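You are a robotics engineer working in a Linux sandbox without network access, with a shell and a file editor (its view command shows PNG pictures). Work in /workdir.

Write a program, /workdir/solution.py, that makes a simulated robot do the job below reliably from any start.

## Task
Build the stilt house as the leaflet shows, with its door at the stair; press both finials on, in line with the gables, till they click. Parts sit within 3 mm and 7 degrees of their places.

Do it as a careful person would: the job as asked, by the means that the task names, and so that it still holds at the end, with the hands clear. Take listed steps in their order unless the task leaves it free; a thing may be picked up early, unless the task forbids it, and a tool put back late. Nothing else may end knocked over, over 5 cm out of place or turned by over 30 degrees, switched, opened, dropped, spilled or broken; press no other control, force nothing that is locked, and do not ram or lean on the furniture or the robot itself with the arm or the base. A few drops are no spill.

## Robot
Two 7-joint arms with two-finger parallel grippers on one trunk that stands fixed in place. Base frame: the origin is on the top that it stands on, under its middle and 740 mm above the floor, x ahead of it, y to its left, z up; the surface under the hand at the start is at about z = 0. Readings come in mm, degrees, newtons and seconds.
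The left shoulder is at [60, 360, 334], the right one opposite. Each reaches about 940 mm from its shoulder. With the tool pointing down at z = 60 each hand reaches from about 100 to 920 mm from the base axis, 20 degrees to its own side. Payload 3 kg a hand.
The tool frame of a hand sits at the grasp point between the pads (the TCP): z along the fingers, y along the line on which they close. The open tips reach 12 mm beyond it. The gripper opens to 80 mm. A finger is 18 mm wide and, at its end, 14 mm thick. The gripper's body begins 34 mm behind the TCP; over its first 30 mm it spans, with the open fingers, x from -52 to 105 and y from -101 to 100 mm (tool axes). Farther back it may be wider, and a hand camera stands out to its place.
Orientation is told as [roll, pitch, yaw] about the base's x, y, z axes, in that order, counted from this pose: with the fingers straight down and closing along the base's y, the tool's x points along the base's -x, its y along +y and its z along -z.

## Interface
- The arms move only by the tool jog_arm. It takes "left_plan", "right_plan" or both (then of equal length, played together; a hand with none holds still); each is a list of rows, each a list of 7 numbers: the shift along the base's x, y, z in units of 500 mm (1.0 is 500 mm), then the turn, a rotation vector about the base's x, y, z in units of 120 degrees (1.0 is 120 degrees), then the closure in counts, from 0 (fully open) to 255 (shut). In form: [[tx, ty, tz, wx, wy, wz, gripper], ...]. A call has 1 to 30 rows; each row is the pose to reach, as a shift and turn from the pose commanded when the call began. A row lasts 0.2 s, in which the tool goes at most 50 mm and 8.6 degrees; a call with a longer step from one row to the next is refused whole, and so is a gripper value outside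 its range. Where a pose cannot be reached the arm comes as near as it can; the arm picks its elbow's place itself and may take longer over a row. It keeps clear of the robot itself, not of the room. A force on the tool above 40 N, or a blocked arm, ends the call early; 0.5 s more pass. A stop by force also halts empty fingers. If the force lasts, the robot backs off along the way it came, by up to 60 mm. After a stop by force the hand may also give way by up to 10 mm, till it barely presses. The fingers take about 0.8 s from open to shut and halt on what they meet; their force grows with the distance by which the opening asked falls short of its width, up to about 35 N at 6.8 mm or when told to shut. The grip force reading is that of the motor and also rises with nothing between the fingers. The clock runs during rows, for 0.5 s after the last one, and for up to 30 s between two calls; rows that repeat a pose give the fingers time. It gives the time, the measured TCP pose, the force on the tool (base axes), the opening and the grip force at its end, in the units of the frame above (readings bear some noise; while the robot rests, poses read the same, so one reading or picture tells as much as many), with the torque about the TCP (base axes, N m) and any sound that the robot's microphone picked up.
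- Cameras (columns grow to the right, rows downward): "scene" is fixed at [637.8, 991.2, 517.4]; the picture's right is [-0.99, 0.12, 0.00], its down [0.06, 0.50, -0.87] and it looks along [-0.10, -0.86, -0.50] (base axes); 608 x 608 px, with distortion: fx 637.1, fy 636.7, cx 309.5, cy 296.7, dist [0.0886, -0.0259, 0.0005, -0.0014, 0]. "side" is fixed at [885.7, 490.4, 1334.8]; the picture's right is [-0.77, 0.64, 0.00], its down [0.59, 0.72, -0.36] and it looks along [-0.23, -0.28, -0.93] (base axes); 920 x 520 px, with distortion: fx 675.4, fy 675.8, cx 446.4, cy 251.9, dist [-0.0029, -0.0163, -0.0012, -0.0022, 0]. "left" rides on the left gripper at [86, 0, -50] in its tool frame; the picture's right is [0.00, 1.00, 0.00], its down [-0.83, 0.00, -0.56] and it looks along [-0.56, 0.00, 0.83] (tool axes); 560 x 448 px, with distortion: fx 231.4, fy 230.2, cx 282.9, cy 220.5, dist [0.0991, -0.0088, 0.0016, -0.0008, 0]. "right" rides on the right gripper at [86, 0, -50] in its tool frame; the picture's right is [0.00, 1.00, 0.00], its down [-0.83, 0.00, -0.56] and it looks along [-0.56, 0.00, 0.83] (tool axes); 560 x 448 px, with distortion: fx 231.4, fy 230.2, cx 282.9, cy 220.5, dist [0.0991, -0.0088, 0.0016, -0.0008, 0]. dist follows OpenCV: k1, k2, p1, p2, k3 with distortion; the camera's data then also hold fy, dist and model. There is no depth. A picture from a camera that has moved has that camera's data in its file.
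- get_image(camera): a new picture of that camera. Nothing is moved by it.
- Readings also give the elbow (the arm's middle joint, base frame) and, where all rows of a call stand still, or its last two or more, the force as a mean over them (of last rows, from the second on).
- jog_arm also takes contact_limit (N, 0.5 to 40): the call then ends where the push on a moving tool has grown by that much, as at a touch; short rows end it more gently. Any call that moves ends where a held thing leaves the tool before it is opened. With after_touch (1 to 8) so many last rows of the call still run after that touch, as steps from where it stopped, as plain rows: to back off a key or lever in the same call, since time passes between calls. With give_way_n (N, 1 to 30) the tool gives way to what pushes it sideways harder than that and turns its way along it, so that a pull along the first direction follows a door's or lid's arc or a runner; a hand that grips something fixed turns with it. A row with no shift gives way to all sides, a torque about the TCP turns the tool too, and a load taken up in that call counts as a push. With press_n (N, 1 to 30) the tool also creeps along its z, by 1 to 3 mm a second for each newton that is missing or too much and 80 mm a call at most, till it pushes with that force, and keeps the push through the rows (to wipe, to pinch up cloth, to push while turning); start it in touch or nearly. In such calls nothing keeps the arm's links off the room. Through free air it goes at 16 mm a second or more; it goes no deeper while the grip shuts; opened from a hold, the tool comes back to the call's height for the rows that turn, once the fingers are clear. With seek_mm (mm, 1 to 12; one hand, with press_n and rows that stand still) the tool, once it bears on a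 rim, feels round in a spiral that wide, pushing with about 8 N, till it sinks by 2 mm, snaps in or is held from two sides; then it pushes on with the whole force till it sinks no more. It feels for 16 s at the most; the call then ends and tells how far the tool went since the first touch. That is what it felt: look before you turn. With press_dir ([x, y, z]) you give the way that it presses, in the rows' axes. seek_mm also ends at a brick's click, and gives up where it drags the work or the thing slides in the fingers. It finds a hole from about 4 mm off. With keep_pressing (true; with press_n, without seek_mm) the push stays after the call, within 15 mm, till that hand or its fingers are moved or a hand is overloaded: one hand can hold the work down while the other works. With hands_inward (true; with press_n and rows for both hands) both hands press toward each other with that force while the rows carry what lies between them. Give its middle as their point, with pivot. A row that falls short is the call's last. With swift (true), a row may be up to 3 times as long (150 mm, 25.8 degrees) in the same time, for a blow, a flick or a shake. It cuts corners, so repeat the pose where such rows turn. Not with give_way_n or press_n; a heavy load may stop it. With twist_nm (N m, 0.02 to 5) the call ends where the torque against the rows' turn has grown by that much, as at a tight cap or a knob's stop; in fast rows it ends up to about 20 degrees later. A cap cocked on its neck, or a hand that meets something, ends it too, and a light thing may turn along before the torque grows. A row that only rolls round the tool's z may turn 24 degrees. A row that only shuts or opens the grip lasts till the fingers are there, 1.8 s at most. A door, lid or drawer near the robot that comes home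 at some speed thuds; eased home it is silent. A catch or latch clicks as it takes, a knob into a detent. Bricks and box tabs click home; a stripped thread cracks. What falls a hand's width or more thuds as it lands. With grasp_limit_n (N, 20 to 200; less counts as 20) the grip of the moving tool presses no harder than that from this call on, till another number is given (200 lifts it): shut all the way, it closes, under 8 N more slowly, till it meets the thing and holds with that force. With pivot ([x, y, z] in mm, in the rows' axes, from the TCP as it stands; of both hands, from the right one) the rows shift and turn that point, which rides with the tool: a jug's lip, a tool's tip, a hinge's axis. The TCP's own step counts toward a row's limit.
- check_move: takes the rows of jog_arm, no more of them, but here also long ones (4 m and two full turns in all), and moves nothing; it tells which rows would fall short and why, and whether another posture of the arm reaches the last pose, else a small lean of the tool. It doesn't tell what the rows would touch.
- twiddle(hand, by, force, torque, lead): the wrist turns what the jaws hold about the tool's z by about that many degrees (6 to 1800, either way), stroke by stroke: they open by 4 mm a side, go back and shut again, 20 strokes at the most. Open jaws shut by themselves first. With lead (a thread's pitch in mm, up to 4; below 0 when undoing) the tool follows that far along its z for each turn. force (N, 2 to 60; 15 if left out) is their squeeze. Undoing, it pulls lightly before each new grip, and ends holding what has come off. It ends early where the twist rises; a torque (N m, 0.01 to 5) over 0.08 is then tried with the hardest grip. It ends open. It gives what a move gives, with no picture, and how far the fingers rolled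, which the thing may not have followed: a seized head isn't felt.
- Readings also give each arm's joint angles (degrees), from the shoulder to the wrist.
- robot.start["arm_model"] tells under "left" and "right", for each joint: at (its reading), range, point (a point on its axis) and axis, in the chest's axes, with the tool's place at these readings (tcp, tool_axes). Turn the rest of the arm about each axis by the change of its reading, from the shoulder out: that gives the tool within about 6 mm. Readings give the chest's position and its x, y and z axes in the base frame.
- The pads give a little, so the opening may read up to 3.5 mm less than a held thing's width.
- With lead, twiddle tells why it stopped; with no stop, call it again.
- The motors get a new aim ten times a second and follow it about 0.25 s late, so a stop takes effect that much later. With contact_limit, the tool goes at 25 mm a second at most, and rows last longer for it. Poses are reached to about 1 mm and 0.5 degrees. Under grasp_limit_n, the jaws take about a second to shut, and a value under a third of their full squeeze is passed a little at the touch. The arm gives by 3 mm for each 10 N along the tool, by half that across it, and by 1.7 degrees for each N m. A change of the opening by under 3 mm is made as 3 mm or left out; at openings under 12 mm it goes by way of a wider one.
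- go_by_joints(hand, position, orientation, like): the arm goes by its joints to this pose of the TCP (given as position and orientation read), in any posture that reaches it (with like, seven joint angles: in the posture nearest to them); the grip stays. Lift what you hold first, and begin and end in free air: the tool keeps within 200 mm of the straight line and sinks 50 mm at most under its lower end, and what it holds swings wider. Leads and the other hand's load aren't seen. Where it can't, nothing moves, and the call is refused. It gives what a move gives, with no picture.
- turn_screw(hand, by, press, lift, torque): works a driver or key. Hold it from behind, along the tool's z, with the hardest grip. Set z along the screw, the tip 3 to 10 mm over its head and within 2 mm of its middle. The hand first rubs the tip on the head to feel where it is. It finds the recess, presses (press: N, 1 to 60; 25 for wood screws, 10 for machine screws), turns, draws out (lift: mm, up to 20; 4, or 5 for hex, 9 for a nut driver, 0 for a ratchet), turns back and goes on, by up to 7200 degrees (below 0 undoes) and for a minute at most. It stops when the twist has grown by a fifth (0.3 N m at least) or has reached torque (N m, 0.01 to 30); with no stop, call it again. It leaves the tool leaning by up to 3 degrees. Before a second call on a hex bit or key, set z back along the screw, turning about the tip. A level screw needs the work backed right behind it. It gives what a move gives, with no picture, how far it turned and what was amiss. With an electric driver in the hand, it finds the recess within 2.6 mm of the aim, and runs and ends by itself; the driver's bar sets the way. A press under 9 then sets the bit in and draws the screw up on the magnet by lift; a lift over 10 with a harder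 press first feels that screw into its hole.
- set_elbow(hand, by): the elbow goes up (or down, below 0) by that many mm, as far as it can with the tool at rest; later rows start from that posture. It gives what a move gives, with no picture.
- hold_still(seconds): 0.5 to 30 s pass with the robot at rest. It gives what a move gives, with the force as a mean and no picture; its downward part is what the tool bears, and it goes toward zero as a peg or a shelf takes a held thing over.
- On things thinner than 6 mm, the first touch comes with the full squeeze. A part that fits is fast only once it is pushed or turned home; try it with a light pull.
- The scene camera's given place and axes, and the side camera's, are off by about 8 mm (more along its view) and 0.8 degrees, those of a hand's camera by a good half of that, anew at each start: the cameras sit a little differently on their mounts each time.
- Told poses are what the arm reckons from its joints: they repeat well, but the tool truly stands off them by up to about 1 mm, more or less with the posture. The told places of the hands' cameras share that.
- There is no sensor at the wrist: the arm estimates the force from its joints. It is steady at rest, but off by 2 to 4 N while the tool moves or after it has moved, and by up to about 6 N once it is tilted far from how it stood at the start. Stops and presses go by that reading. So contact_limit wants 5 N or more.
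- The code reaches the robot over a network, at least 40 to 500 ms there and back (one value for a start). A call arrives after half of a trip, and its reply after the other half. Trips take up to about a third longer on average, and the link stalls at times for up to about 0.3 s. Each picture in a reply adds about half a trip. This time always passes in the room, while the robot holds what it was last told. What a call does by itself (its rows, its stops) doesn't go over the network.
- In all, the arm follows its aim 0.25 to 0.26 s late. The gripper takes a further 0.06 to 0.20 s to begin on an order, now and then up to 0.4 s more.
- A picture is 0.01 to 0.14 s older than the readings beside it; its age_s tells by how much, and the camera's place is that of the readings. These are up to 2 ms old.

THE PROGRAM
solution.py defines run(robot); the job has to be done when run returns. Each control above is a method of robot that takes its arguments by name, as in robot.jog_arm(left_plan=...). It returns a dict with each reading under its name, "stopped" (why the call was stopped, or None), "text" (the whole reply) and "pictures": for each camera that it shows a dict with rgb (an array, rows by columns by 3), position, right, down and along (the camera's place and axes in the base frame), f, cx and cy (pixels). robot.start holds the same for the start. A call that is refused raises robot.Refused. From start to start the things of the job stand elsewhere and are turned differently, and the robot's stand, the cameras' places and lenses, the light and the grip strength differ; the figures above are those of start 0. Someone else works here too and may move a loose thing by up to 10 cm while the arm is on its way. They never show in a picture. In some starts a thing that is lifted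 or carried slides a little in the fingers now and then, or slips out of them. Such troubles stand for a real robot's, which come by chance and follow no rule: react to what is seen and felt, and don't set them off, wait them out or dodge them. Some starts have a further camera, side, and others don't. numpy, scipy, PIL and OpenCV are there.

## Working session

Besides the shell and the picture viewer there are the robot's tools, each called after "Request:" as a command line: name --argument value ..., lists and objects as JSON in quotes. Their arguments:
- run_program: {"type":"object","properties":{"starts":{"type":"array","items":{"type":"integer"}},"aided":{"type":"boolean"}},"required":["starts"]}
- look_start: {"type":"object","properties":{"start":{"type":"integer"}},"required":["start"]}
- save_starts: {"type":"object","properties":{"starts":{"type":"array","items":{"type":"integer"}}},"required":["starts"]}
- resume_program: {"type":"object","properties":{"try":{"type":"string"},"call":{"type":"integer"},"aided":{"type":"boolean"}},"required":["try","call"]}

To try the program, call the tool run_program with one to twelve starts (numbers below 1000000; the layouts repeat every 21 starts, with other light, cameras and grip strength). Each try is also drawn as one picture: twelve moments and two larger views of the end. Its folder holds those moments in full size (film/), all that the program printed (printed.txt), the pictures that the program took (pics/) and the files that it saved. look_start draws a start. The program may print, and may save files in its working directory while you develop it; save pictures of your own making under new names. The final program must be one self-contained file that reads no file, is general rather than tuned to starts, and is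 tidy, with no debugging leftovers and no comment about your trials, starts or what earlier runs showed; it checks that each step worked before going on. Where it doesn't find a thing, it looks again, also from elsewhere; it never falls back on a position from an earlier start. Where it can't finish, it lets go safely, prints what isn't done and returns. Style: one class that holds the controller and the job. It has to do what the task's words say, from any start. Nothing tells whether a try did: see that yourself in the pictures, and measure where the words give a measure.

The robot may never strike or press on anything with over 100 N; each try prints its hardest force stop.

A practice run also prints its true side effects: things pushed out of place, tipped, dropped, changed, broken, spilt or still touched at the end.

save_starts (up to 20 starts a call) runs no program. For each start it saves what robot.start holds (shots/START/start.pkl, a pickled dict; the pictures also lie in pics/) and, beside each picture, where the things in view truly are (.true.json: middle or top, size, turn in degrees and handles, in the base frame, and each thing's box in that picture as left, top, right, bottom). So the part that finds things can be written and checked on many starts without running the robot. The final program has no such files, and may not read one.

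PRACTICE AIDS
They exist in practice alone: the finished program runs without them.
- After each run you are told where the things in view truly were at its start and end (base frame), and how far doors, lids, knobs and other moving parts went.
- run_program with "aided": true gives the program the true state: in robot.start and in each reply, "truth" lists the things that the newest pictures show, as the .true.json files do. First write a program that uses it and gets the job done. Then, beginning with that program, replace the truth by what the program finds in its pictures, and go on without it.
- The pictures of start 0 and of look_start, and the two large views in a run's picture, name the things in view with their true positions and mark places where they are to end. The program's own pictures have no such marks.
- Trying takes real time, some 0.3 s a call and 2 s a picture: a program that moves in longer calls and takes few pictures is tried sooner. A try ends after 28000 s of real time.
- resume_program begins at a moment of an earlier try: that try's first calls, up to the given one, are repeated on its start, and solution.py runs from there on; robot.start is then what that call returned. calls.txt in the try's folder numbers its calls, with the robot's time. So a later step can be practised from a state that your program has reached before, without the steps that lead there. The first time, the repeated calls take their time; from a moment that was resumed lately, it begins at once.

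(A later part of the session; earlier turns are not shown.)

```bash
cd /workdir && python - <<'E'
p='/workdir/src/p5_views.py'; s=open(p).read()
i=s.index('    def look(self'); j=s.index('    def note_camera')
s=s[:i]+'''    def look(self, arm):
        return self.make_view(arm, self.robot.get_image(camera=arm.name)["pictures"][arm.name])

    def make_view(self, arm, picture):
        told = self.pose(picture["position"])
        axes = [picture[name] for name in ("right", "down", "along")]
        told[:3, :3] = Rotation.from_matrix(np.transpose(axes)).as_matrix()
        self.note_camera(arm, told)
        arm.view = Record(arm=arm, told=told, tool=arm.tool, offset=np.eye(4), play=0.0, maps=None,
                          image=cv2.GaussianBlur(picture["rgb"].astype(np.float32), (0, 0), 0.5),
                          focus=np.array([picture["f"], picture["fy"]]), lens=picture["dist"],
                          centre=np.array([picture["cx"], picture["cy"]]),
                          **self.shades(arm, self.other(arm)))
        return arm.view

    def shades(self, arm, other):
        """The robot's own parts that may hide things from an arm's camera."""
        balls = [self.link_balls(arm)[:7], self.link_balls(other), self.foot_balls()]
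        hands = [(arm.tool, self.box_planes(self.hand_boxes(arm.opening)[:7])),
                 (other.tool, self.box_planes(self.hand_boxes(other.opening)))]
        return {"balls": np.vstack(balls), "hands": hands}

    def imagined_view(self, arm, other):
        """The view, without its picture, that an arm would have with both arms standing so."""
        return self.changed(arm.view, told=arm.tool @ inv(arm.view.tool) @ arm.view.told,
                            offset=np.eye(4), **self.shades(arm, other))

'''+s[j:]
s=s.replace('''    def edge_equations(self, view, thing, others, reach):
        """How edge pixels move with a thing and with the camera, how far they should, how surely."""''','''    def edge_equations(self, view, thing, pivot, others, reach):
        """How edge pixels move with a thing and with the camera, how far they should, how surely."""''')
s=s.replace("levers = self.carry(camera, points) - thing.pose[:3, 3]","levers = self.carry(camera, points) - pivot")
i=s.index('    def fit(self'); j=s.index('    @staticmethod\n    def spread')
s=s[:i]+'''    def fit(self, views, groups, reaches=(4, 3, 2, 1.5, 1.5), eyes=()):
        """Moves groups of things until their edges lie on those of the pictures.

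        Each group comes with its spread, by which it may well be off. Each view may move by about
        its play, and the cameras of the arms in eyes may move on their mounts.
        """
        things = [thing for group, _ in groups for thing in group]
        others = things + self.without(self.things, things)
        spreads = [spread for _, spread in groups] + [self.spread(6, 1.5)] * len(eyes)
        spreads += [self.spread(view.play, view.play / 6) for view in views]
        starts = [[thing.pose for thing in group] for group, _ in groups]
        mounts = [arm.eye for arm in eyes]
        values = np.array([np.zeros(6)] * (len(groups) + len(eyes))
                          + [np.linalg.pinv(spread) @ np.r_[self.difference(np.eye(4), view.offset)]
                             for view, spread in zip(views, spreads[-len(views):])])
        for reach in reaches:
            system, pull = np.eye(values.size), -values.ravel()
            for slot, view in enumerate(views, len(groups) + len(eyes)):
                slots = [slot] + [k for k, arm in enumerate(eyes, len(groups)) if arm is view.arm]
                for index, (group, _) in enumerate(groups):
                    for by_group, by_camera, gaps, weights in filter(None, (
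                            self.edge_equations(view, thing, group[0].pose[:3, 3], others, reach)
                            for thing in group)):
                        rows = np.hstack([by_group @ spreads[index]]
                                         + [by_camera @ spreads[k] for k in slots])
                        columns = np.concatenate([6 * k + np.arange(6) for k in [index] + slots])
                        system[np.ix_(columns, columns)] += rows.T @ (rows * weights[:, None])
                        pull[columns] += rows.T @ (weights * gaps)
            values += np.linalg.solve(system, pull).reshape(-1, 6)
            changes = iter(np.split(spread @ value, 2) for spread, value in zip(spreads, values))
            for (group, _), poses in zip(groups, starts):
                motion = self.moved(poses[0], *next(changes)) @ inv(poses[0])
                for thing, pose in zip(group, poses):
                    thing.pose = motion @ pose
            for arm, mount in zip(eyes, mounts):
                arm.eye = mount @ self.pose(*next(changes))
            for view in views:
                view.offset = self.pose(*next(changes))

'''+s[j:]
i=s.index('    @staticmethod\n    def among')
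s=s[:i]+'''    @staticmethod
    def without(things, left_out):
        return [thing for thing in things if not any(thing is each for each in left_out)]

    @staticmethod
    def changed(record, **changes):
        """A copy of a record with some fields changed, for trying things out."""
        return Record(**{**vars(record), **changes})

    def make_thing(self, kind, pose):
        return Record(kind=kind, shape=self.shapes[kind], pose=pose, seat=None)

'''
open(p,'w').write(s)

p='/workdir/src/p6_search.py'; s=open(p).read()
s=s.replace("self.fit(views, [(thing, self.spread((3, 3, 0.5), (0.2, 0.2, 6)))], reaches=(3, 2, 2, 1.5))","self.fit(views, [([thing], self.on_level(3, 6))], reaches=(3, 2, 2, 1.5))")
s=s.replace('''    def on_table(self''','''    def on_level(self, shift, turn):
        """The spread of a thing that lies on a level top."""
        return self.spread((shift, shift, 0.4), (0.1, 0.1, turn))

    def on_table(self''')
s=s.replace("others = [thing] + [each for each in self.things if each is not thing]","others = [thing] + self.without(self.things, [thing])")
s=s.replace("for each in self.things if each is not thing)","for each in self.without(self.things, [thing]) if each.kind not in self.RACKS)")
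s=s.replace('''    def guesses(self, shape, rests, view, depths, count):''','''    def guesses(self, shape, rests, view, count):''')
s=s.replace('''        free = ~maximum_filter(np.isfinite(depths), 3)
''','''        alike = [thing for thing in self.things if shape.colour == "grey"
                 or colour in thing.shape.colours or thing.kind in ("leaflet", "roof")]
        free = ~maximum_filter(np.isfinite(self.depths(view, alike)), 3)
''')
s=s.replace('''        poses = np.vstack([self.guesses(shape, rests, view, depth, tries)
                           for view, depth in zip(views, depths)])''','''        poses = np.vstack([self.guesses(shape, rests, view, tries) for view in views])''')
s=s.replace("return (shifts < 0.4 * shape.radius) &","return (shifts < 4 + 0.08 * shape.radius) &")
open(p,'w').write(s)

p='/workdir/src/p3_arm.py'; s=open(p).read()
s=s.replace('''    def link_balls(self, arm, joints):''','''    def link_balls(self, arm):''').replace("tool, points, axes = self.chain(arm, joints)\n        elbow","tool, points, axes = self.chain(arm, arm.joints)\n        elbow")
s=s.replace('''    def arm_balls(self, arm, joints):
        """Rows of middle and radius that enclose the arm with its hand."""''','''    def arm_balls(self, arm):
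        """Rows of middle and radius that enclose the arm with its hand and its load."""''')
s=s.replace('''        hand[:, :3] = self.carry(self.chain(arm, joints)[0], hand[:, :3])
        return np.vstack([self.link_balls(arm, joints), hand])''','''        if arm.load:
            hand = np.vstack([hand, [*self.carry(arm.grasp, arm.load.shape.middle),
                                     arm.load.shape.radius]])
        hand[:, :3] = self.carry(arm.tool, hand[:, :3])
        return np.vstack([self.link_balls(arm), hand])''')
s=s.replace("closure=0, load=None, grasp=None)","view=None, closure=0, load=None, grasp=None)")
open(p,'w').write(s)

p='/workdir/src/p0_head.py'; s=open(p).read()
s=s.replace('''    DEPTH_GRID = 4
''','''    DEPTH_GRID = 4
    RACKS = ("stilt rack", "wall rack")
    TRAVEL_GAP = 14.0
''')
open(p,'w').write(s)

p='/workdir/src/p2_shapes.py'; s=open(p).read()
s=s.replace("def make_shape(self, solids, paint, lines=(), step=1.5, **facts):","def make_shape(self, solids, paint, lines=(), step=1.5, symmetry=1, **facts):")
s=s.replace("radius=norm(high - low) / 2, **facts)","radius=norm(high - low) / 2, grasps=None,\n                      twins=[self.spun(360 * k / symmetry) for k in range(symmetry)], **facts)")
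s=s.replace('''"finial": self.finial_shape(), "leaflet": self.leaflet_shape()}''','''"finial": self.finial_shape(), "leaflet": self.leaflet_shape(),
                "stilt rack": self.rack_shape(30, 30, -6, 12),
                "wall rack": self.rack_shape(104, 55, -16, 0)}

    def rack_shape(self, length, width, low, high):
        """The piece of a rack round one part, in that part's frame."""
        solid = self.prism(self.rectangle(0, 0, length, width), low, high)
        return self.make_shape([solid], lambda *_: "pale", step=2.5)''')
s=s.replace('''"brown" if point[2] < 60.1 else "any",
                               colour="brown")''','''"brown" if point[2] < 60.1 else "any",
                               colour="brown", symmetry=4, pinches=[
                                   ((0, 0, z), axis, 12, (0, 8, 15)) for z in (50, 40, 18)
                                   for axis in np.eye(3)[:2]])''')
s=s.replace('''step=2.5, colour="tan")''','''step=2.5, colour="tan", symmetry=2,
            pinches=[((x, 0, 24), (0, 1, 0), 6, (0, 5)) for x in (0, -15, 15)])''')
s=s.replace('''step=2, colour="teal")''','''step=2, colour="teal", symmetry=2,
                               pinches=[((x, 0, 42), (0, 1, 0), 5, (0,))
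                                        for x in (0, -18, 18, -45, 45)])''')
s=s.replace('''step=2, colour="yellow")''','''step=2, colour="yellow", symmetry=2,
                               pinches=[((0, 0, z), (0, 1, 0), 5, (0,)) for z in (70, 78)])''')
s=s.replace('''33), colour="brown")''','''33), colour="brown", symmetry=24,
                               pinches=[((0, 0, 20), (x, y, 0), 29, (0, 5))
                                        for x, y in self.oval(0, 0, 1, 24)[:12]])''')
s=s.replace('''                               colour="grey")''','''                               colour="grey", pinches=[((0, y, z), (1, 0, 0), 32, (0, 6))
                                                       for y, z in ((8, 36), (0, 28), (16, 46))])''')
s=s.replace('''paint, step=2.5, colour="red")''','''paint, step=2.5, colour="red", symmetry=2,
                               pinches=[((x, 0, 76), (0, 1, 0), 16, (0, 4)) for x in (0, -20, 20)])''')
s=s.replace('''[socket], step=1, colour="yellow")''','''[socket], step=1, colour="yellow",
                               symmetry=2, pinches=[((0, 0, 11), axis, 16, (3, 6, 9, 12.5))
                                                    for axis in np.eye(3)[:2]])''')
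open(p,'w').write(s)
E
cat > src/p7_room.py <<'E'
    # ------------------------------------------------------------------ keeping clear

    def standing(self, *left_out):
        """The known things that no hand holds."""
        return self.without(self.things, [*left_out, *(arm.load for arm in self.arms.values())])

    @staticmethod
    def box_distances(boxes, points):
        """The distance of each point from the nearest of some boxes."""
        outside = np.maximum(boxes[:, 0, :, None] - points.T, points.T - boxes[:, 1, :, None])
        return np.sqrt((np.maximum(outside, 0) ** 2).sum(axis=1).min(axis=0))

    def box_gap(self, boxes, pose, things, most=25.0):
        """How far boxes in a pose's frame are from some things."""
        bounds = np.array([[boxes[:, 0].min(axis=0), boxes[:, 1].max(axis=0)]])
        for thing in things:
            seen = inv(pose) @ thing.pose
            middle = self.carry(seen, thing.shape.middle)
            if self.box_distances(bounds, middle[None])[0] < thing.shape.radius + most:
                points = self.carry(seen, thing.shape.cloud)
                points = points[self.box_distances(bounds, points) < most + 8]
                doubt = 8 if thing.kind == "leaflet" else 0
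                most = min(most, self.box_distances(boxes, points).min(initial=99) - doubt)
        return most

    @staticmethod
    def least(boxes, pose, axis):
        """The least coordinate along one of the base's axes of boxes in a pose's frame."""
        return (boxes * pose[axis, :3]).min(axis=1).sum(axis=1).min() + pose[axis, 3]

    def hand_gap(self, tool, opening, things):
        """How far a hand is from things, from the shoulders' columns and from what lies behind."""
        boxes, feet = self.hand_boxes(opening), self.foot_balls()
        columns = self.box_distances(boxes, self.carry(inv(tool), feet[:, :3])) - feet[:, 3]
        if self.least(boxes[:2], tool, 2) < 1:
            return 0
        return min(self.least(boxes[2:], tool, 2), self.least(boxes, tool, 0), columns.min() - 8,
                   self.box_gap(boxes, tool, things))

    def load_gap(self, shape, pose, things):
        box = np.array([[shape.middle - shape.half, shape.middle + shape.half]])
        return min(self.carry(pose, shape.corners)[:, 2].min(), self.box_gap(box, pose, things))

    def link_gap(self, arm, things):
        """How far an arm's links are from the table and from things."""
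        balls = self.link_balls(arm)
        gap = (balls[:, 2] - balls[:, 3]).min()
        for thing in things:
            reach = norm(balls[:, :3] - self.middle(thing), axis=1) - thing.shape.radius
            near = balls[reach - balls[:, 3] < 25]
            if len(near):
                points = self.carry(thing.pose, thing.shape.cloud[::3])
                gap = min(gap, (cdist(near[:, :3], points) - near[:, 3:]).min() - 5)
        return gap

    def gap_between(self, arm, other):
        first, second = self.arm_balls(arm), self.arm_balls(other)
        return (cdist(first[:, :3], second[:, :3]) - first[:, 3:] - second[:, 3]).min()

    def gap(self, arm):
        """How far an arm with its hand and load is from all else."""
        things = self.standing()
        gaps = [self.hand_gap(arm.tool, arm.opening, things), self.link_gap(arm, things),
                self.gap_between(arm, self.other(arm))]
        if arm.load:
            gaps.append(self.load_gap(arm.load.shape, arm.tool @ arm.grasp, things))
        return min(gaps)

    def stance(self, arm, tool, **changes):
        """An arm as it would stand with its tool at a pose, or None if it does not reach it."""
        joints = self.posture_for(arm, tool)
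        if joints is None or abs(arm.limits - joints[:, None]).min() < 4:
            return None
        return self.changed(arm, tool=tool, joints=joints, **changes)

    def follow(self, arm, poses):
        """An arm as it would stand at each of these poses in turn, or None if it falls short."""
        stances = []
        for pose in poses:
            joints = self.solve(arm, pose, (stances or [arm])[-1].joints)
            if joints is None:
                return None
            stances.append(self.changed(arm, tool=pose, joints=joints))
        return stances

    def upright(self, arm, tool):
        """A pose near the given one with the fingers straight down, well out from the shoulder."""
        out = tool[:2, 3] - arm.points[0, :2]
        place = (*(arm.points[0, :2] + self.unit(out) * np.clip(norm(out), 380, 600)), tool[2, 3])
        return self.pose(place, (0, 0, self.twist(self.TOOL_DOWN, tool))) @ self.TOOL_DOWN

    def ways(self, arm, goal):
        """Lists of corners by which a tool might go to a pose, the plainest first."""
        for straighten, height in itertools.product((False, True), (0, 170, 240, 310, 390)):
            ends = [self.raised(pose, max(0, height - pose[2, 3])) for pose in (arm.tool, goal)]
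            if straighten:
                yield [self.upright(arm, pose) for pose in ends] + [goal]
                ends[1:1] = [self.upright(arm, pose) for pose in ends]
            yield ends + [goal]

    def route(self, arm, goal):
        """Poses a row apart on a clear way to a pose, or None."""
        slack = min(self.gap(arm) - 1, self.TRAVEL_GAP)
        for corners in self.ways(arm, goal):
            stances = [arm]
            for corner in corners:
                start = stances[-1]
                if np.allclose(start.tool, corner, atol=0.01):
                    continue
                twist = self.twist(start.tool, corner)
                leg = (self.follow(start, self.arc(arm, start.tool, corner, twist)) or
                       self.follow(start, self.arc(arm, start.tool, corner,
                                                   twist - 360 * np.sign(twist))))
                if not leg or any(self.gap(each) < min(
                        self.TRAVEL_GAP - 3, slack + 0.2 * norm(each.tool - arm.tool)) for each in leg):
                    break
                stances += leg + leg[-1:]
            else:
                return [each.tool for each in stances[1:-1]]
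        return None

    def try_travel(self, arm, goal):
        poses = self.route(arm, goal)
        return poses is not None and self.jog(arm, poses)

    def park(self, arm):
        """Takes an arm up and out to its own side."""
        side = np.sign(arm.points[0, 1])
        for x, y in ((480, 440), (420, 540), (560, 380)):
            if self.try_travel(arm, self.pose((x, side * y, 320)) @ self.TOOL_DOWN):
                return

    def travel(self, arm, goal):
        """Takes a tool to a pose, after sending the other arm aside if that is in the way."""
        if not self.try_travel(arm, goal):
            self.park(self.other(arm))
            if not self.try_travel(arm, goal):
                raise RuntimeError(f"the {arm.name} hand finds no way")

E
cat > src/p8_plan.py <<'E'
    # ------------------------------------------------------------------ choosing grips

    def grasps(self, shape):
        """The ways to hold a part: its pose in the tool frame, the width and a cost for each."""
        if shape.grasps is None:
            shape.grasps = []
            part = Record(kind="part", shape=shape, pose=np.eye(4))
            first = shape.pinches[0][0]
            for point, axis, width, backs in shape.pinches:
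                pinch = self.pose(point)
                across = np.array((0, 1, 0) if axis[2] else (0, 0, -1))
                pinch[:3, :3] = np.transpose([np.cross(axis, across), axis, across])
                for angle, flip, back in itertools.product(range(0, 360, 10), (0, 180), backs):
                    tool = pinch @ self.pose(turn=(0, angle, 0)) @ self.pose((0, 0, -back), (0, 0, flip))
                    if self.box_gap(self.hand_boxes(width + 6), tool, [part], most=3) > 2:
                        cost = back + 0.3 * norm(np.subtract(point, first))
                        shape.grasps.append(Record(pose=inv(tool), width=width, cost=cost))
        return shape.grasps

    def access(self, arm, thing, pose, grasp, gap, slacks):
        """How a hand gets from above to a part at this pose, and away again, or None.

        The answer holds the arm's stance there, how wide to open, and how far to rise.
        """
        tool, things = pose @ inv(grasp.pose), self.standing(thing)
        part = self.changed(thing, pose=pose)
        for opening in (min(grasp.width + 2 * slack, self.FULL_OPENING) for slack in slacks):
            if all(self.hand_gap(self.raised(tool, height), opening, things) >= gap and
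                   self.box_gap(self.hand_boxes(opening), self.raised(tool, height), [part], 3) > 0.8
                   for height in (0, 8, 20, 35, 50, 70)):
                break
        else:
            return None
        for rise in range(30, 200, 10):
            top = self.raised(tool, rise)
            if min(self.hand_gap(top, opening, things + [part]),
                   self.load_gap(thing.shape, top @ grasp.pose, things)) >= self.TRAVEL_GAP:
                break
        stance = self.stance(arm, tool, opening=opening)
        way = stance and self.follow(stance, self.line(tool, top))
        if not way or min(self.link_gap(each, things) for each in [stance] + way) < self.TRAVEL_GAP:
            return None
        return Record(stance=stance, top=way[-1], opening=opening, rise=rise)

    def awkwardness(self, arm, tool):
        """A cost for a pose that grows with its lean, and with its distance across the robot."""
        return (self.lean(tool, (0, 0, -1)) ** 1.5 / 8
                + 0.15 * max(0, -tool[1, 3] * np.sign(arm.points[0, 1])))

    def plan_move(self, thing, goals, arms, spurned=()):
        """An arm, a grip and one of the goals that suit each other, with room to spare, or None."""
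        options = []
        for arm, grasp in itertools.product(arms, self.grasps(thing.shape)):
            tool = thing.pose @ inv(grasp.pose)
            if self.lean(tool, (0, 0, -1)) > 65 or any(grasp is each for each in spurned):
                continue
            cost = grasp.cost + self.awkwardness(arm, tool) + 25 * (arm is not arms[0])
            for index, goal in enumerate(goals):
                end = goal @ inv(grasp.pose)
                if self.lean(end, (0, 0, -1)) < 95:
                    turn = sum(abs(self.twist(self.TOOL_DOWN, pose)) for pose in (tool, end))
                    options.append((cost + self.awkwardness(arm, end) + 0.02 * turn, arm, grasp, index))
        ranked = [(cost + penalty, gap, *rest) for cost, *rest in options
                  for gap, penalty in ((8, 0), (4.5, 15), (2, 45))]
        known = {}
        for _, gap, arm, grasp, index in sorted(ranked, key=lambda option: option[0]):
            key = arm.name, id(grasp), gap
            if key not in known:
                known[key] = self.access(arm, thing, thing.pose, grasp, gap, (10, 6, 4))
            place = known[key] and self.access(arm, thing, goals[index], grasp, gap, (6, 3.5))
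            if place:
                return Record(arm=arm, grasp=grasp, index=index, pick=known[key], place=place)
        return None

    # ------------------------------------------------------------------ the watching hand

    def watch_worth(self, watcher, worker, thing):
        """How much a watching camera adds to what the working hand's own camera sees of a part."""
        view = self.imagined_view(watcher, worker)
        weights = self.visible_edges(view, thing, [thing] + self.standing())[3]
        rays = self.unit(np.array([self.camera(view)[:3, 3], self.carry(worker.tool, self.CAMERA_PLACE)])
                         - self.middle(thing))
        return weights.sum() * norm(np.cross(*rays)) / norm(self.camera(view)[:3, 3] - self.middle(thing))

    def post_watcher(self, thing, stances):
        """Takes the other hand to where it sees a part at its pose, clear of the worker's stances."""
        worker = stances[0]
        watcher, posts = self.other(worker), []
        side = np.sign(watcher.points[0, 1])
        tools = [self.view_pose(self.middle(thing), distance, -side * heading, dip)
                 for heading in range(10, 171, 20) for distance in (250, 300, 370) for dip in (28, 42)]
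        for stance in [watcher] + [self.stance(watcher, tool) for tool in tools]:
            if (stance and min(self.gap_between(stance, each) for each in stances) > 30
                    and self.hand_gap(stance.tool, stance.opening, self.standing()) > 20
                    and self.link_gap(stance, self.standing()) > 20):
                worth = self.watch_worth(stance, worker, thing)
                posts.append((worth * (1.3 if stance is watcher else 1), stance.tool))
        for _, tool in sorted(posts, key=lambda post: -post[0])[:6]:
            if self.try_travel(watcher, tool):
                return
        self.park(watcher)

E
sed -i 's/^from scipy.spatial import ConvexHull/from scipy.spatial import ConvexHull\nfrom scipy.spatial.distance import cdist/' src/p0_head.py
sed -i 's/\[o for o in b.things if not b.among(o,things)\]/b.without(b.things,things)/' dev/off.py
cat > /tmp/t5.py <<'E'
import sys; sys.path.insert(0,'/workdir/dev')
from off import *
import json
def layout(s):
    th={}
    for f in sum([glob.glob(f'/workdir/shots/{k}/pics/*.true.json') for k in (s+21,s)],[]):
        for t in json.load(open(f))['things']:
            key=[k for k in th if k[0]==t['name'] and norm(np.subtract(k[1],t['centre']))<10]
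            th[key[0] if key else (t['name'],tuple(t['centre']))]=t
    b=B(NS(start=pickle.load(open(f'/workdir/shots/{s}/start.pkl','rb')))); b.things=[true_thing(b,t) for t in th.values()]
    for h,a in b.arms.items(): b.make_view(a,b.robot.start['pictures'][h])
    for t in list(b.things):
        if t.kind=='stilt': b.things.append(b.make_thing('stilt rack',t.pose))
        elif t.kind in('gable','door wall','window wall'): b.things.append(b.make_thing('wall rack',t.pose))
    if not any(t.kind=='leaflet' for t in b.things): print('no leaflet')
    return b
if __name__=='__main__':
  for s in map(int,sys.argv[1:]):
    b=layout(s); bd=[t for t in b.things if t.kind=='board'][0]; L,R=b.arms['left'],b.arms['right']; out=[]; t0=time.time()
    steps=[('stilt',(x,y,6),0) for y in(44,2) for x in(-44,44)]+[('floor',(0,23,66),0),('window wall',(0,58.5,74),0),('door wall',(0,-12.5,74),0),('gable',(-59.5,23,74),90),('gable',(59.5,23,74),90),('jar',(47,-62,14),0),('stair',(0,-53.5,14),0),('roof',(0,23,106.3),0),('finial',(-57,23,191),0),('finial',(57,23,191),0)]
    for kind,p,yaw in steps:
        t=[t for t in b.things if t.kind==kind and t.seat is None][0]; G=bd.pose@b.pose(p,(0,0,yaw))
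        goals=[G@w for w in t.shape.twins] if kind!='finial' else [G@b.spun(a) for a in range(0,360,30)]
        pl=b.plan_move(t,goals,[R,L] if t.pose[1,3]<0 else [L,R])
        if pl is None: out.append(f'{kind} NONE@{b.middle(t)[:2].round()}')
        else:
            a,c=pl.pick.stance,pl.place.stance
            if kind!='stilt': out.append(f"{kind[:4]} {pl.arm.name[0]} c{pl.grasp.cost:.0f} {b.lean(a.tool,(0,0,-1)):.0f}/{b.lean(c.tool,(0,0,-1)):.0f} g{b.hand_gap(a.tool,a.opening,b.standing(t)):.0f}/{b.hand_gap(c.tool,c.opening,b.standing(t)):.0f}")
        t.pose=G; t.seat=1
    print(s,f'{time.time()-t0:.0f}s','; '.join(out),flush=True)
E
(python /tmp/t5.py $(seq 0 2 20) > /tmp/o1 2>&1 & python /tmp/t5.py $(seq 1 2 20) > /tmp/o2 2>&1; wait); cat /tmp/o1 /tmp/o2
```

```text
Still running in the background as job /tmp/bash_jobs.1000/1fd439665efd (pid 2294).
```

```bash
cat /tmp/o1 /tmp/o2; pkill -f t5.py
```

```text
0 74s floo l c0 0/0 g25/25; wind r c14 10/10 g12/11; door r c14 10/10 g14/11; gabl r c0 0/0 g11/25; gabl r c0 0/0 g25/18; jar l c5 20/20 g21/6; stai l c0 30/30 g25/2; roof l c0 0/0 g25/25; fini l c12 40/50 g12/9; fini r c12 0/90 g25/4
no leaflet
2 41s floo l c0 0/0 g25/25; wind r c14 10/10 g12/11; door r c14 10/10 g14/11; gabl r c0 0/0 g11/25; gabl r c0 0/0 g25/18; jar l c5 20/20 g21/6; stai l c0 30/30 g13/3; roof l c0 0/0 g25/25; fini l c12 40/50 g12/7; fini l c12 30/60 g22/8
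4 96s floo l c0 0/0 g25/25; wind r c14 10/10 g12/11; door r c14 10/10 g14/11; gabl r c0 0/0 g11/25; gabl r c0 0/0 g25/18; jar l c5 20/20 g5/6; stai l c0 30/30 g25/2; roof l c0 0/0 g25/25; fini l c9 20/70 g13/5; fini l c12 40/50 g12/7
no leaflet
6 67s floo l c0 0/0 g25/25; wind r c14 10/10 g12/11; door r c14 10/10 g14/11; gabl r c0 0/0 g11/25; gabl r c0 0/0 g25/18; jar NONE@[514. 418.]; stai l c0 30/30 g13/3; roof l c0 0/0 g25/25; fini l c12 40/50 g12/7; fini l c12 30/60 g22/8
8 63s floo l c0 10/10 g25/25; wind r c14 10/10 g12/11; door r c14 10/10 g14/11; gabl r c0 0/0 g11/25; gabl r c0 0/0 g25/18; jar l c5 20/20 g9/6; stai l c0 30/30 g13/3; roof l c0 0/0 g25/25; fini l c12 40/50 g12/9; finial NONE@[279. 351.]
no leaflet
10 94s floo l c0 0/0 g25/25; wind r c14 10/10 g12/11; door r c14 10/10 g14/11; gabl r c0 0/0 g11/25; gabl r c0 0/0 g25/18; jar l c5 20/20 g21/6; stai l c0 30/30 g25/2; roof l c0 0/0 g25/25; fini l c12 40/50 g12/7; fini r c12 40/50 g12/7
no leaflet
12 106s floo l c0 0/0 g25/25; wind r c14 10/10 g12/11; door r c14 10/10 g14/11; gabl r c0 0/0 g11/25; gabl r c0 0/0 g25/18; jar l c5 20/20 g21/6; stai l c0 30/30 g25/2; roof l c0 0/0 g25/25; fini l c12 40/50 g12/9; fini l c12 30/60 g22/6
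14 36s floo l c0 0/0 g25/25; wind r c14 10/10 g12/11; door r c14 10/10 g14/11; gabl r c0 0/0 g11/25; gabl r c0 0/0 g25/18; jar l c5 20/20 g19/6; stair NONE@[286. 453.]; roof l c0 0/0 g25/25; fini l c9 20/70 g13/5; fini l c12 40/50 g12/7
no leaflet
1 64s floo l c0 0/0 g25/25; wind r c14 10/10 g12/11; door r c14 10/10 g14/11; gabl r c0 0/0 g11/25; gabl r c0 0/0 g25/18; jar l c5 20/20 g21/6; stai l c0 30/30 g14/2; roof l c0 0/0 g25/25; fini l c12 40/50 g12/9; fini l c12 40/50 g12/7
no leaflet
3 113s floo l c0 0/0 g25/25; wind r c14 10/10 g12/11; door r c14 10/10 g14/11; gabl r c0 0/0 g11/25; gabl r c0 0/0 g25/18; jar l c5 20/20 g8/6; stai l c0 30/30 g25/2; roof l c0 0/0 g25/25; fini l c12 40/50 g12/7; fini l c12 30/60 g9/8
5 103s floo l c0 0/0 g25/25; wind r c14 10/10 g12/11; door r c14 10/10 g14/11; gabl r c0 0/0 g11/25; gabl r c0 0/0 g25/18; jar l c5 20/20 g21/6; stai l c0 30/30 g25/2; roof l c0 0/0 g25/25; fini l c12 40/50 g12/7; fini l c12 40/50 g12/9
7 97s floo l c0 0/0 g25/25; wind r c14 10/10 g12/11; door r c14 10/10 g14/11; gabl r c0 0/0 g11/25; gabl r c0 0/0 g25/18; jar l c5 20/20 g19/6; stai l c0 30/30 g13/3; roof l c0 0/0 g25/25; fini l c9 20/70 g13/5; fini l c9 20/70 g13/5
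9 61s floo l c0 0/0 g25/25; wind r c14 10/10 g12/11; door r c14 10/10 g14/11; gabl r c0 0/0 g11/25; gabl r c0 0/0 g25/18; jar l c5 20/20 g9/6; stai l c0 30/30 g25/2; roof l c0 0/0 g25/25; fini l c12 40/50 g12/7; fini l c12 40/50 g12/9
11 121s floo l c0 0/0 g25/25; wind r c14 10/10 g12/11; door r c14 10/10 g14/11; gabl r c0 0/0 g11/25; gabl r c0 0/0 g25/18; jar l c5 20/20 g18/6; stair NONE@[327. 483.]; roof l c0 0/0 g25/25; fini l c12 30/60 g22/6; fini l c12 40/50 g12/9
```

```bash
cd /workdir && python - <<'E'
p='/workdir/src/p8_plan.py'; s=open(p).read()
i=s.index('    def access(self'); j=s.index('    def awkwardness')
s=s[:i]+'''    def room_at(self, thing, pose, grasp, slacks):
        """A cost for how tight it is to come down on a part at a pose, and the best opening."""
        tool, things = pose @ inv(grasp.pose), self.standing(thing)
        part, best = self.changed(thing, pose=pose), (np.inf, None)
        for slack in slacks:
            opening, gap = min(grasp.width + 2 * slack, self.FULL_OPENING), np.inf
            for passing in (self.raised(tool, height) for height in (0, 12, 30, 60)):
                gap = min(gap, self.hand_gap(passing, opening, things, most=10))
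                if gap < 2 or self.box_gap(self.hand_boxes(opening), passing, [part], most=1) < 1:
                    return best
            cost = max(0, 9 - gap) ** 2 + 1.5 * (slacks[-1] - slack)
            best = min(best, (cost, opening))
        return best

    def access(self, arm, thing, pose, grasp, opening):
        """An arm's stances at a part with this pose and clear above it, or None if it has none."""
        tool, things = pose @ inv(grasp.pose), self.standing(thing)
        stance = self.stance(arm, tool, opening=opening)
        if not stance:
            return None
        for top in (self.raised(tool, rise) for rise in range(30, 200, 10)):
            if min(self.hand_gap(top, opening, things + [self.changed(thing, pose=pose)]),
                   self.load_gap(thing.shape, top @ grasp.pose, things)) >= self.TRAVEL_GAP:
                break
        way = self.follow(stance, self.line(tool, top))
        if not way or min(self.link_gap(each, things) for each in [stance] + way) < self.TRAVEL_GAP:
            return None
        return Record(low=stance, top=way[-1])

'''+s[j:]
i=s.index('        ranked = ['); j=s.index('    # ------------------------------------------------------------------ the watching')
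s=s[:i]+'''        known = {}

        def once(method, *key, arguments):
            if (method, *key) not in known:
                known[method, *key] = method(*arguments)
            return known[method, *key]

        queue = [(cost, number, None) for number, (cost, *_) in enumerate(options)]
        heapq.heapify(queue)
        while queue:
            cost, number, openings = heapq.heappop(queue)
            _, arm, grasp, index = options[number]
            ends = [(pose, slacks, (pose @ inv(grasp.pose) + 0.013).round(1).tobytes())
                    for pose, slacks in ((thing.pose, (4, 7, 10)), (goals[index], (3, 5)))]
            found = []
            for k, (pose, slacks, key) in enumerate(ends):
                if openings is None:
                    found.append(once(self.room_at, key, arguments=(thing, pose, grasp, slacks)))
                    cost += found[-1][0]
                else:
                    found.append(once(self.access, arm.name, key,
                                      arguments=(arm, thing, pose, grasp, openings[k])))
                if cost == np.inf or not found[-1]:
                    break
            else:
                if openings is not None:
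                    return Record(arm=arm, grasp=grasp, index=index, pick=found[0], place=found[1])
                heapq.heappush(queue, (cost, number, [opening for _, opening in found]))
        return None

'''+s[j:]
open(p,'w').write(s)
p='/workdir/src/p7_room.py'; s=open(p).read()
s=s.replace("def hand_gap(self, tool, opening, things):","def hand_gap(self, tool, opening, things, most=25.0):")
s=s.replace('''        return min(self.least(boxes[2:], tool, 2), self.least(boxes, tool, 0), columns.min() - 8,
                   self.box_gap(boxes, tool, things))''','''        gap = min(self.least(boxes[2:], tool, 2), self.least(boxes, tool, 0), columns.min() - 8)
        return self.box_gap(boxes, tool, things, min(gap, most))''')
s=s.replace('''            if self.box_distances(bounds, middle[None])[0] < thing.shape.radius + most:
                points = self.carry(seen, thing.shape.cloud)
                points = points[self.box_distances(bounds, points) < most + 8]
                doubt = 8 if thing.kind == "leaflet" else 0
                most = min(most, self.box_distances(boxes, points).min(initial=99) - doubt)
        return most
''','''            reach = abs(seen[:3, :3]) @ thing.shape.half + most + doubt
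            near = ((boxes[:, 0] < middle + reach) & (boxes[:, 1] > middle - reach)).all(axis=1)
            if most > 0 and near.any():
                points = np.float32(seen[:3, :3]) @ thing.shape.cloud + np.float32(seen[:3, 3:])
                most = min(most, self.box_distances(np.float32(boxes[near]), points).min() - doubt)
        return most
''')
s=s.replace('''        bounds = np.array([[boxes[:, 0].min(axis=0), boxes[:, 1].max(axis=0)]])
        for thing in things:
            seen = inv(pose) @ thing.pose
''','''        inverse = inv(pose)
        for thing in things:
            seen, doubt = inverse @ thing.pose, 8 if thing.kind == "leaflet" else 0
''')
s=s.replace('''        """The distance of each point from the nearest of some boxes."""
        outside = np.maximum(boxes[:, 0, :, None] - points.T, points.T - boxes[:, 1, :, None])''','''        """The distance of each column of points from the nearest of some boxes."""
        outside = np.maximum(boxes[:, 0, :, None] - points, points - boxes[:, 1, :, None])''')
s=s.replace("self.carry(inv(tool), feet[:, :3])) - feet[:, 3]","self.carry(inv(tool), feet[:, :3]).T) - feet[:, 3]")
s=s.replace("thing.shape.cloud[::3])","thing.shape.cloud.T[::3])")
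s=s.replace('''        boxes, feet = self.hand_boxes(opening), self.foot_balls()
''','''        boxes, feet = self.hand_boxes(opening), self.feet
''')
open(p,'w').write(s)
p='/workdir/src/p2_shapes.py'; s=open(p).read()
s=s.replace("cloud=np.vstack([corners, edges[:, :3], skin[:, :3]]), step=step,","cloud=np.float32(np.vstack([corners, edges[:, :3], skin[:, :3]]).T.copy()),\n                      step=step,")
open(p,'w').write(s)
p='/workdir/src/p5_views.py'; s=open(p).read()
s=s.replace("self.foot_balls()]","self.feet]")
open(p,'w').write(s)
p='/workdir/src/p0_head.py'; s=open(p).read()
s=s.replace("        self.things = []","        self.feet = self.foot_balls()\n        self.things = []").replace("import itertools","import heapq\nimport itertools")
open(p,'w').write(s)
E
sed -i 's/a,c=pl.pick.stance,pl.place.stance/a,c=pl.pick.low,pl.place.low/' /tmp/t5.py
timeout 250 python -m cProfile -s tottime /tmp/t5.py 0 | head -24
```

```text
0 12s floo l c0 0/0 g25/25; wind r c14 10/10 g12/12; door r c14 0/0 g8/13; gabl r c0 0/0 g11/25; gabl r c0 0/0 g25/18; jar l c5 20/20 g21/6; stai l c0 30/30 g25/2; roof l c0 0/0 g25/25; finial NONE@[426. 436.]; finial NONE@[316. 353.]
         13525213 function calls (13509907 primitive calls) in 12.462 seconds

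   Ordered by: internal time

   ncalls  tottime  percall  cumtime  percall filename:lineno(function)
    91851    1.543    0.000    5.465    0.000 sol_off.py:421(twist)
    15403    1.376    0.000    2.738    0.000 sol_off.py:937(box_gap)
    92079    1.261    0.000    2.558    0.000 numeric.py:2373(isclose)
   711066    0.829    0.000    0.829    0.000 {method 'reduce' of 'numpy.ufunc' objects}
   110929    0.480    0.000    1.083    0.000 _linalg.py:557(inv)
   115466    0.476    0.000    0.959    0.000 sol_off.py:74(lean)
   368588    0.373    0.000    1.043    0.000 fromnumeric.py:89(_wrapreduction_any_all)
    13789    0.340    0.000    0.437    0.000 sol_off.py:931(box_distances)
   142215    0.323    0.000    0.323    0.000 sol_off.py:59(carry)
       14    0.304    0.022   11.487    0.821 sol_off.py:1117(plan_move)
   414993    0.243    0.000    0.243    0.000 {built-in method builtins.abs}
    92079    0.217    0.000    0.470    0.000 _linalg.py:2380(det)
   115629    0.203    0.000    0.203    0.000 _methods.py:98(_clip)
   276237    0.170    0.000    1.007    0.000 fromnumeric.py:2589(all)
   203156    0.165    0.000    0.344    0.000 _linalg.py:207(_commonType)
   184158    0.140    0.000    0.384    0.000 {method 'all' of 'numpy.generic' objects}
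    92541    0.138    0.000    0.195    0.000 _twodim_base_impl.py:176(eye)
    16855    0.137    0.000    0.211    0.000 sol_off.py:49(pose)
```

```bash
cd /workdir && python - <<'E'
p='/workdir/src/p8_plan.py'; s=open(p).read()
s=s.replace('''                if gap < 2 or self.box_gap(self.hand_boxes(opening), passing, [part], most=1) < 1:
                    return best
            cost = max(0, 9 - gap) ** 2 + 1.5 * (slacks[-1] - slack)
            best = min(best, (cost, opening))
''','''                if gap < 2:
                    return best
                if self.box_gap(self.hand_boxes(opening), passing, [part], most=2) < 2:
                    break
            else:
                best = min(best, (max(0, 9 - gap) ** 2 + 1.5 * (slacks[-1] - slack), opening))
''')
s=s.replace("(goals[index], (3, 5))","(goals[index], (3, 5, 8))")
open(p,'w').write(s)
p='/workdir/src/p3_arm.py'; s=open(p).read()
s=s.replace('''        _, _, z, w = Rotation.from_matrix(end[:3, :3] @ start[:3, :3].T).as_quat()
        return (np.degrees(2 * np.arctan2(z, w)) + 180) % 360 - 180''','''        turn = end[:2, :3] @ start[:2, :3].T
        return np.degrees(np.arctan2(turn[1, 0] - turn[0, 1], turn[0, 0] + turn[1, 1]))''')
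open(p,'w').write(s)
p='/workdir/src/p1_geometry.py'; s=open(p).read()
s=s.replace('''        turn = Rotation.from_matrix(end[:3, :3] @ start[:3, :3].T).as_rotvec(degrees=True)
        return end[:3, 3] - start[:3, 3], turn''','''        turn = cv2.Rodrigues(end[:3, :3] @ start[:3, :3].T)[0].ravel()
        return end[:3, 3] - start[:3, 3], np.degrees(turn)''')
open(p,'w').write(s)
E
(timeout 500 python /tmp/t5.py $(seq 0 2 20) > /tmp/o1 2>&1 & timeout 500 python /tmp/t5.py $(seq 1 2 20) > /tmp/o2 2>&1; wait); cat /tmp/o1 /tmp/o2 | grep -v 'no leaf' | sed 's/wind r.*gabl r c0 0.0 g25.18;//'
```

```text
0 5s floo l c0 0/0 g25/25;  jar l c5 20/20 g21/6; stai l c0 30/30 g25/2; roof l c0 0/0 g25/25; fini l c12 40/50 g12/7; fini r c12 0/90 g25/4
2 4s floo l c0 0/0 g25/25;  jar l c5 20/20 g21/6; stai l c6 30/30 g19/4; roof l c0 0/0 g25/25; fini l c12 40/50 g12/7; fini l c12 30/60 g22/10
4 5s floo l c0 0/0 g25/25;  jar l c5 20/20 g9/6; stai l c0 30/30 g25/2; roof l c0 0/0 g25/25; fini l c9 20/70 g13/6; fini l c12 40/50 g12/7
6 5s floo l c0 0/0 g25/25;  jar NONE@[514. 418.]; stai l c6 30/30 g19/4; roof l c0 0/0 g25/25; fini l c12 40/50 g12/7; fini l c12 30/60 g22/10
8 5s floo l c0 10/10 g25/25;  jar l c5 20/20 g9/6; stai l c6 30/30 g19/4; roof l c0 0/0 g25/25; fini l c12 40/50 g12/11; finial NONE@[279. 351.]
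10 5s floo l c0 0/0 g25/25;  jar l c5 20/20 g21/6; stai l c0 30/30 g25/2; roof l c0 0/0 g25/25; fini l c12 40/50 g12/7; fini r c12 40/50 g12/7
12 5s floo l c0 0/0 g25/25;  jar l c5 20/20 g21/6; stai l c0 30/30 g25/2; roof l c0 0/0 g25/25; fini l c12 40/50 g12/11; fini l c12 30/60 g22/7
14 4s floo l c0 0/0 g25/25;  jar l c5 20/20 g19/6; stair NONE@[286. 453.]; roof l c0 0/0 g25/25; fini l c9 20/70 g13/9; fini l c12 40/50 g12/7
16 6s floo l c0 0/0 g25/25;  jar NONE@[452. 537.]; stair NONE@[518. 477.]; roof l c0 0/0 g25/25; finial NONE@[305. 371.]; fini l c12 40/50 g12/7
18 5s floo l c0 0/0 g25/25;  jar l c5 20/20 g21/6; stai l c6 40/40 g25/4; roof l c0 0/0 g25/25; fini l c12 20/70 g17/5; fini l c12 10/80 g24/9
20 5s floo l c0 0/0 g25/25;  jar l c5 20/20 g21/6; stai l c6 30/30 g12/4; roof l c0 0/0 g25/25; fini l c12 40/50 g12/7; fini l c12 40/50 g12/11
1 5s floo l c0 0/0 g25/25;  jar l c5 20/20 g21/6; stai l c0 30/30 g14/2; roof l c0 0/0 g25/25; fini l c12 40/50 g12/11; fini l c12 40/50 g12/7
3 5s floo l c0 0/0 g25/25;  jar l c5 20/20 g11/6; stai l c0 30/30 g25/2; roof l c0 0/0 g25/25; fini l c12 40/50 g12/7; fini l c12 30/60 g9/10
5 5s floo l c0 0/0 g25/25;  jar l c5 20/20 g21/6; stai l c6 30/30 g19/4; roof l c0 0/0 g25/25; fini l c12 40/50 g12/7; fini l c12 40/50 g12/11
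7 5s floo l c0 0/0 g25/25;  jar l c5 20/20 g19/6; stai l c6 30/30 g13/4; roof l c0 0/0 g25/25; fini l c9 20/70 g13/9; fini l c9 20/70 g13/9
9 5s floo l c0 0/0 g25/25;  jar l c5 20/20 g9/6; stai l c6 30/30 g11/4; roof l c0 0/0 g25/25; fini l c12 40/50 g12/7; fini l c12 40/50 g12/11
11 5s floo l c0 0/0 g25/25;  jar l c5 20/20 g18/6; stair NONE@[327. 483.]; roof l c0 0/0 g25/25; fini l c12 30/60 g22/6; fini l c12 40/50 g12/11
13 4s floo l c0 0/0 g25/25;  jar l c5 20/20 g21/6; stai l c0 30/30 g25/2; roof l c0 0/0 g25/25; finial NONE@[249. 334.]; fini l c12 40/50 g12/11
15 5s floo l c0 0/0 g25/25;  jar l c5 40/40 g11/3; stai l c0 30/30 g25/2; roof l c0 0/0 g25/25; fini l c12 40/50 g12/7; fini l c12 40/50 g12/11
17 5s floo l c0 0/0 g25/25;  jar l c5 20/20 g15/6; stair NONE@[420. 472.]; roof l c0 0/0 g25/25; fini l c12 40/50 g12/7; fini l c9 20/70 g8/6
19 5s floo l c0 0/0 g25/25; wind l c14 10/10 g12/10; door r c14 0/0 g8/11; gabl r c0 0/0 g11/25; gabl r c2 10/10 g2/24; jar l c5 20/20 g21/6; stai l c6 30/30 g19/4; roof l c0 10/10 g25/25; fini l c12 40/50 g12/7; finial NONE@[222. 344.]
```

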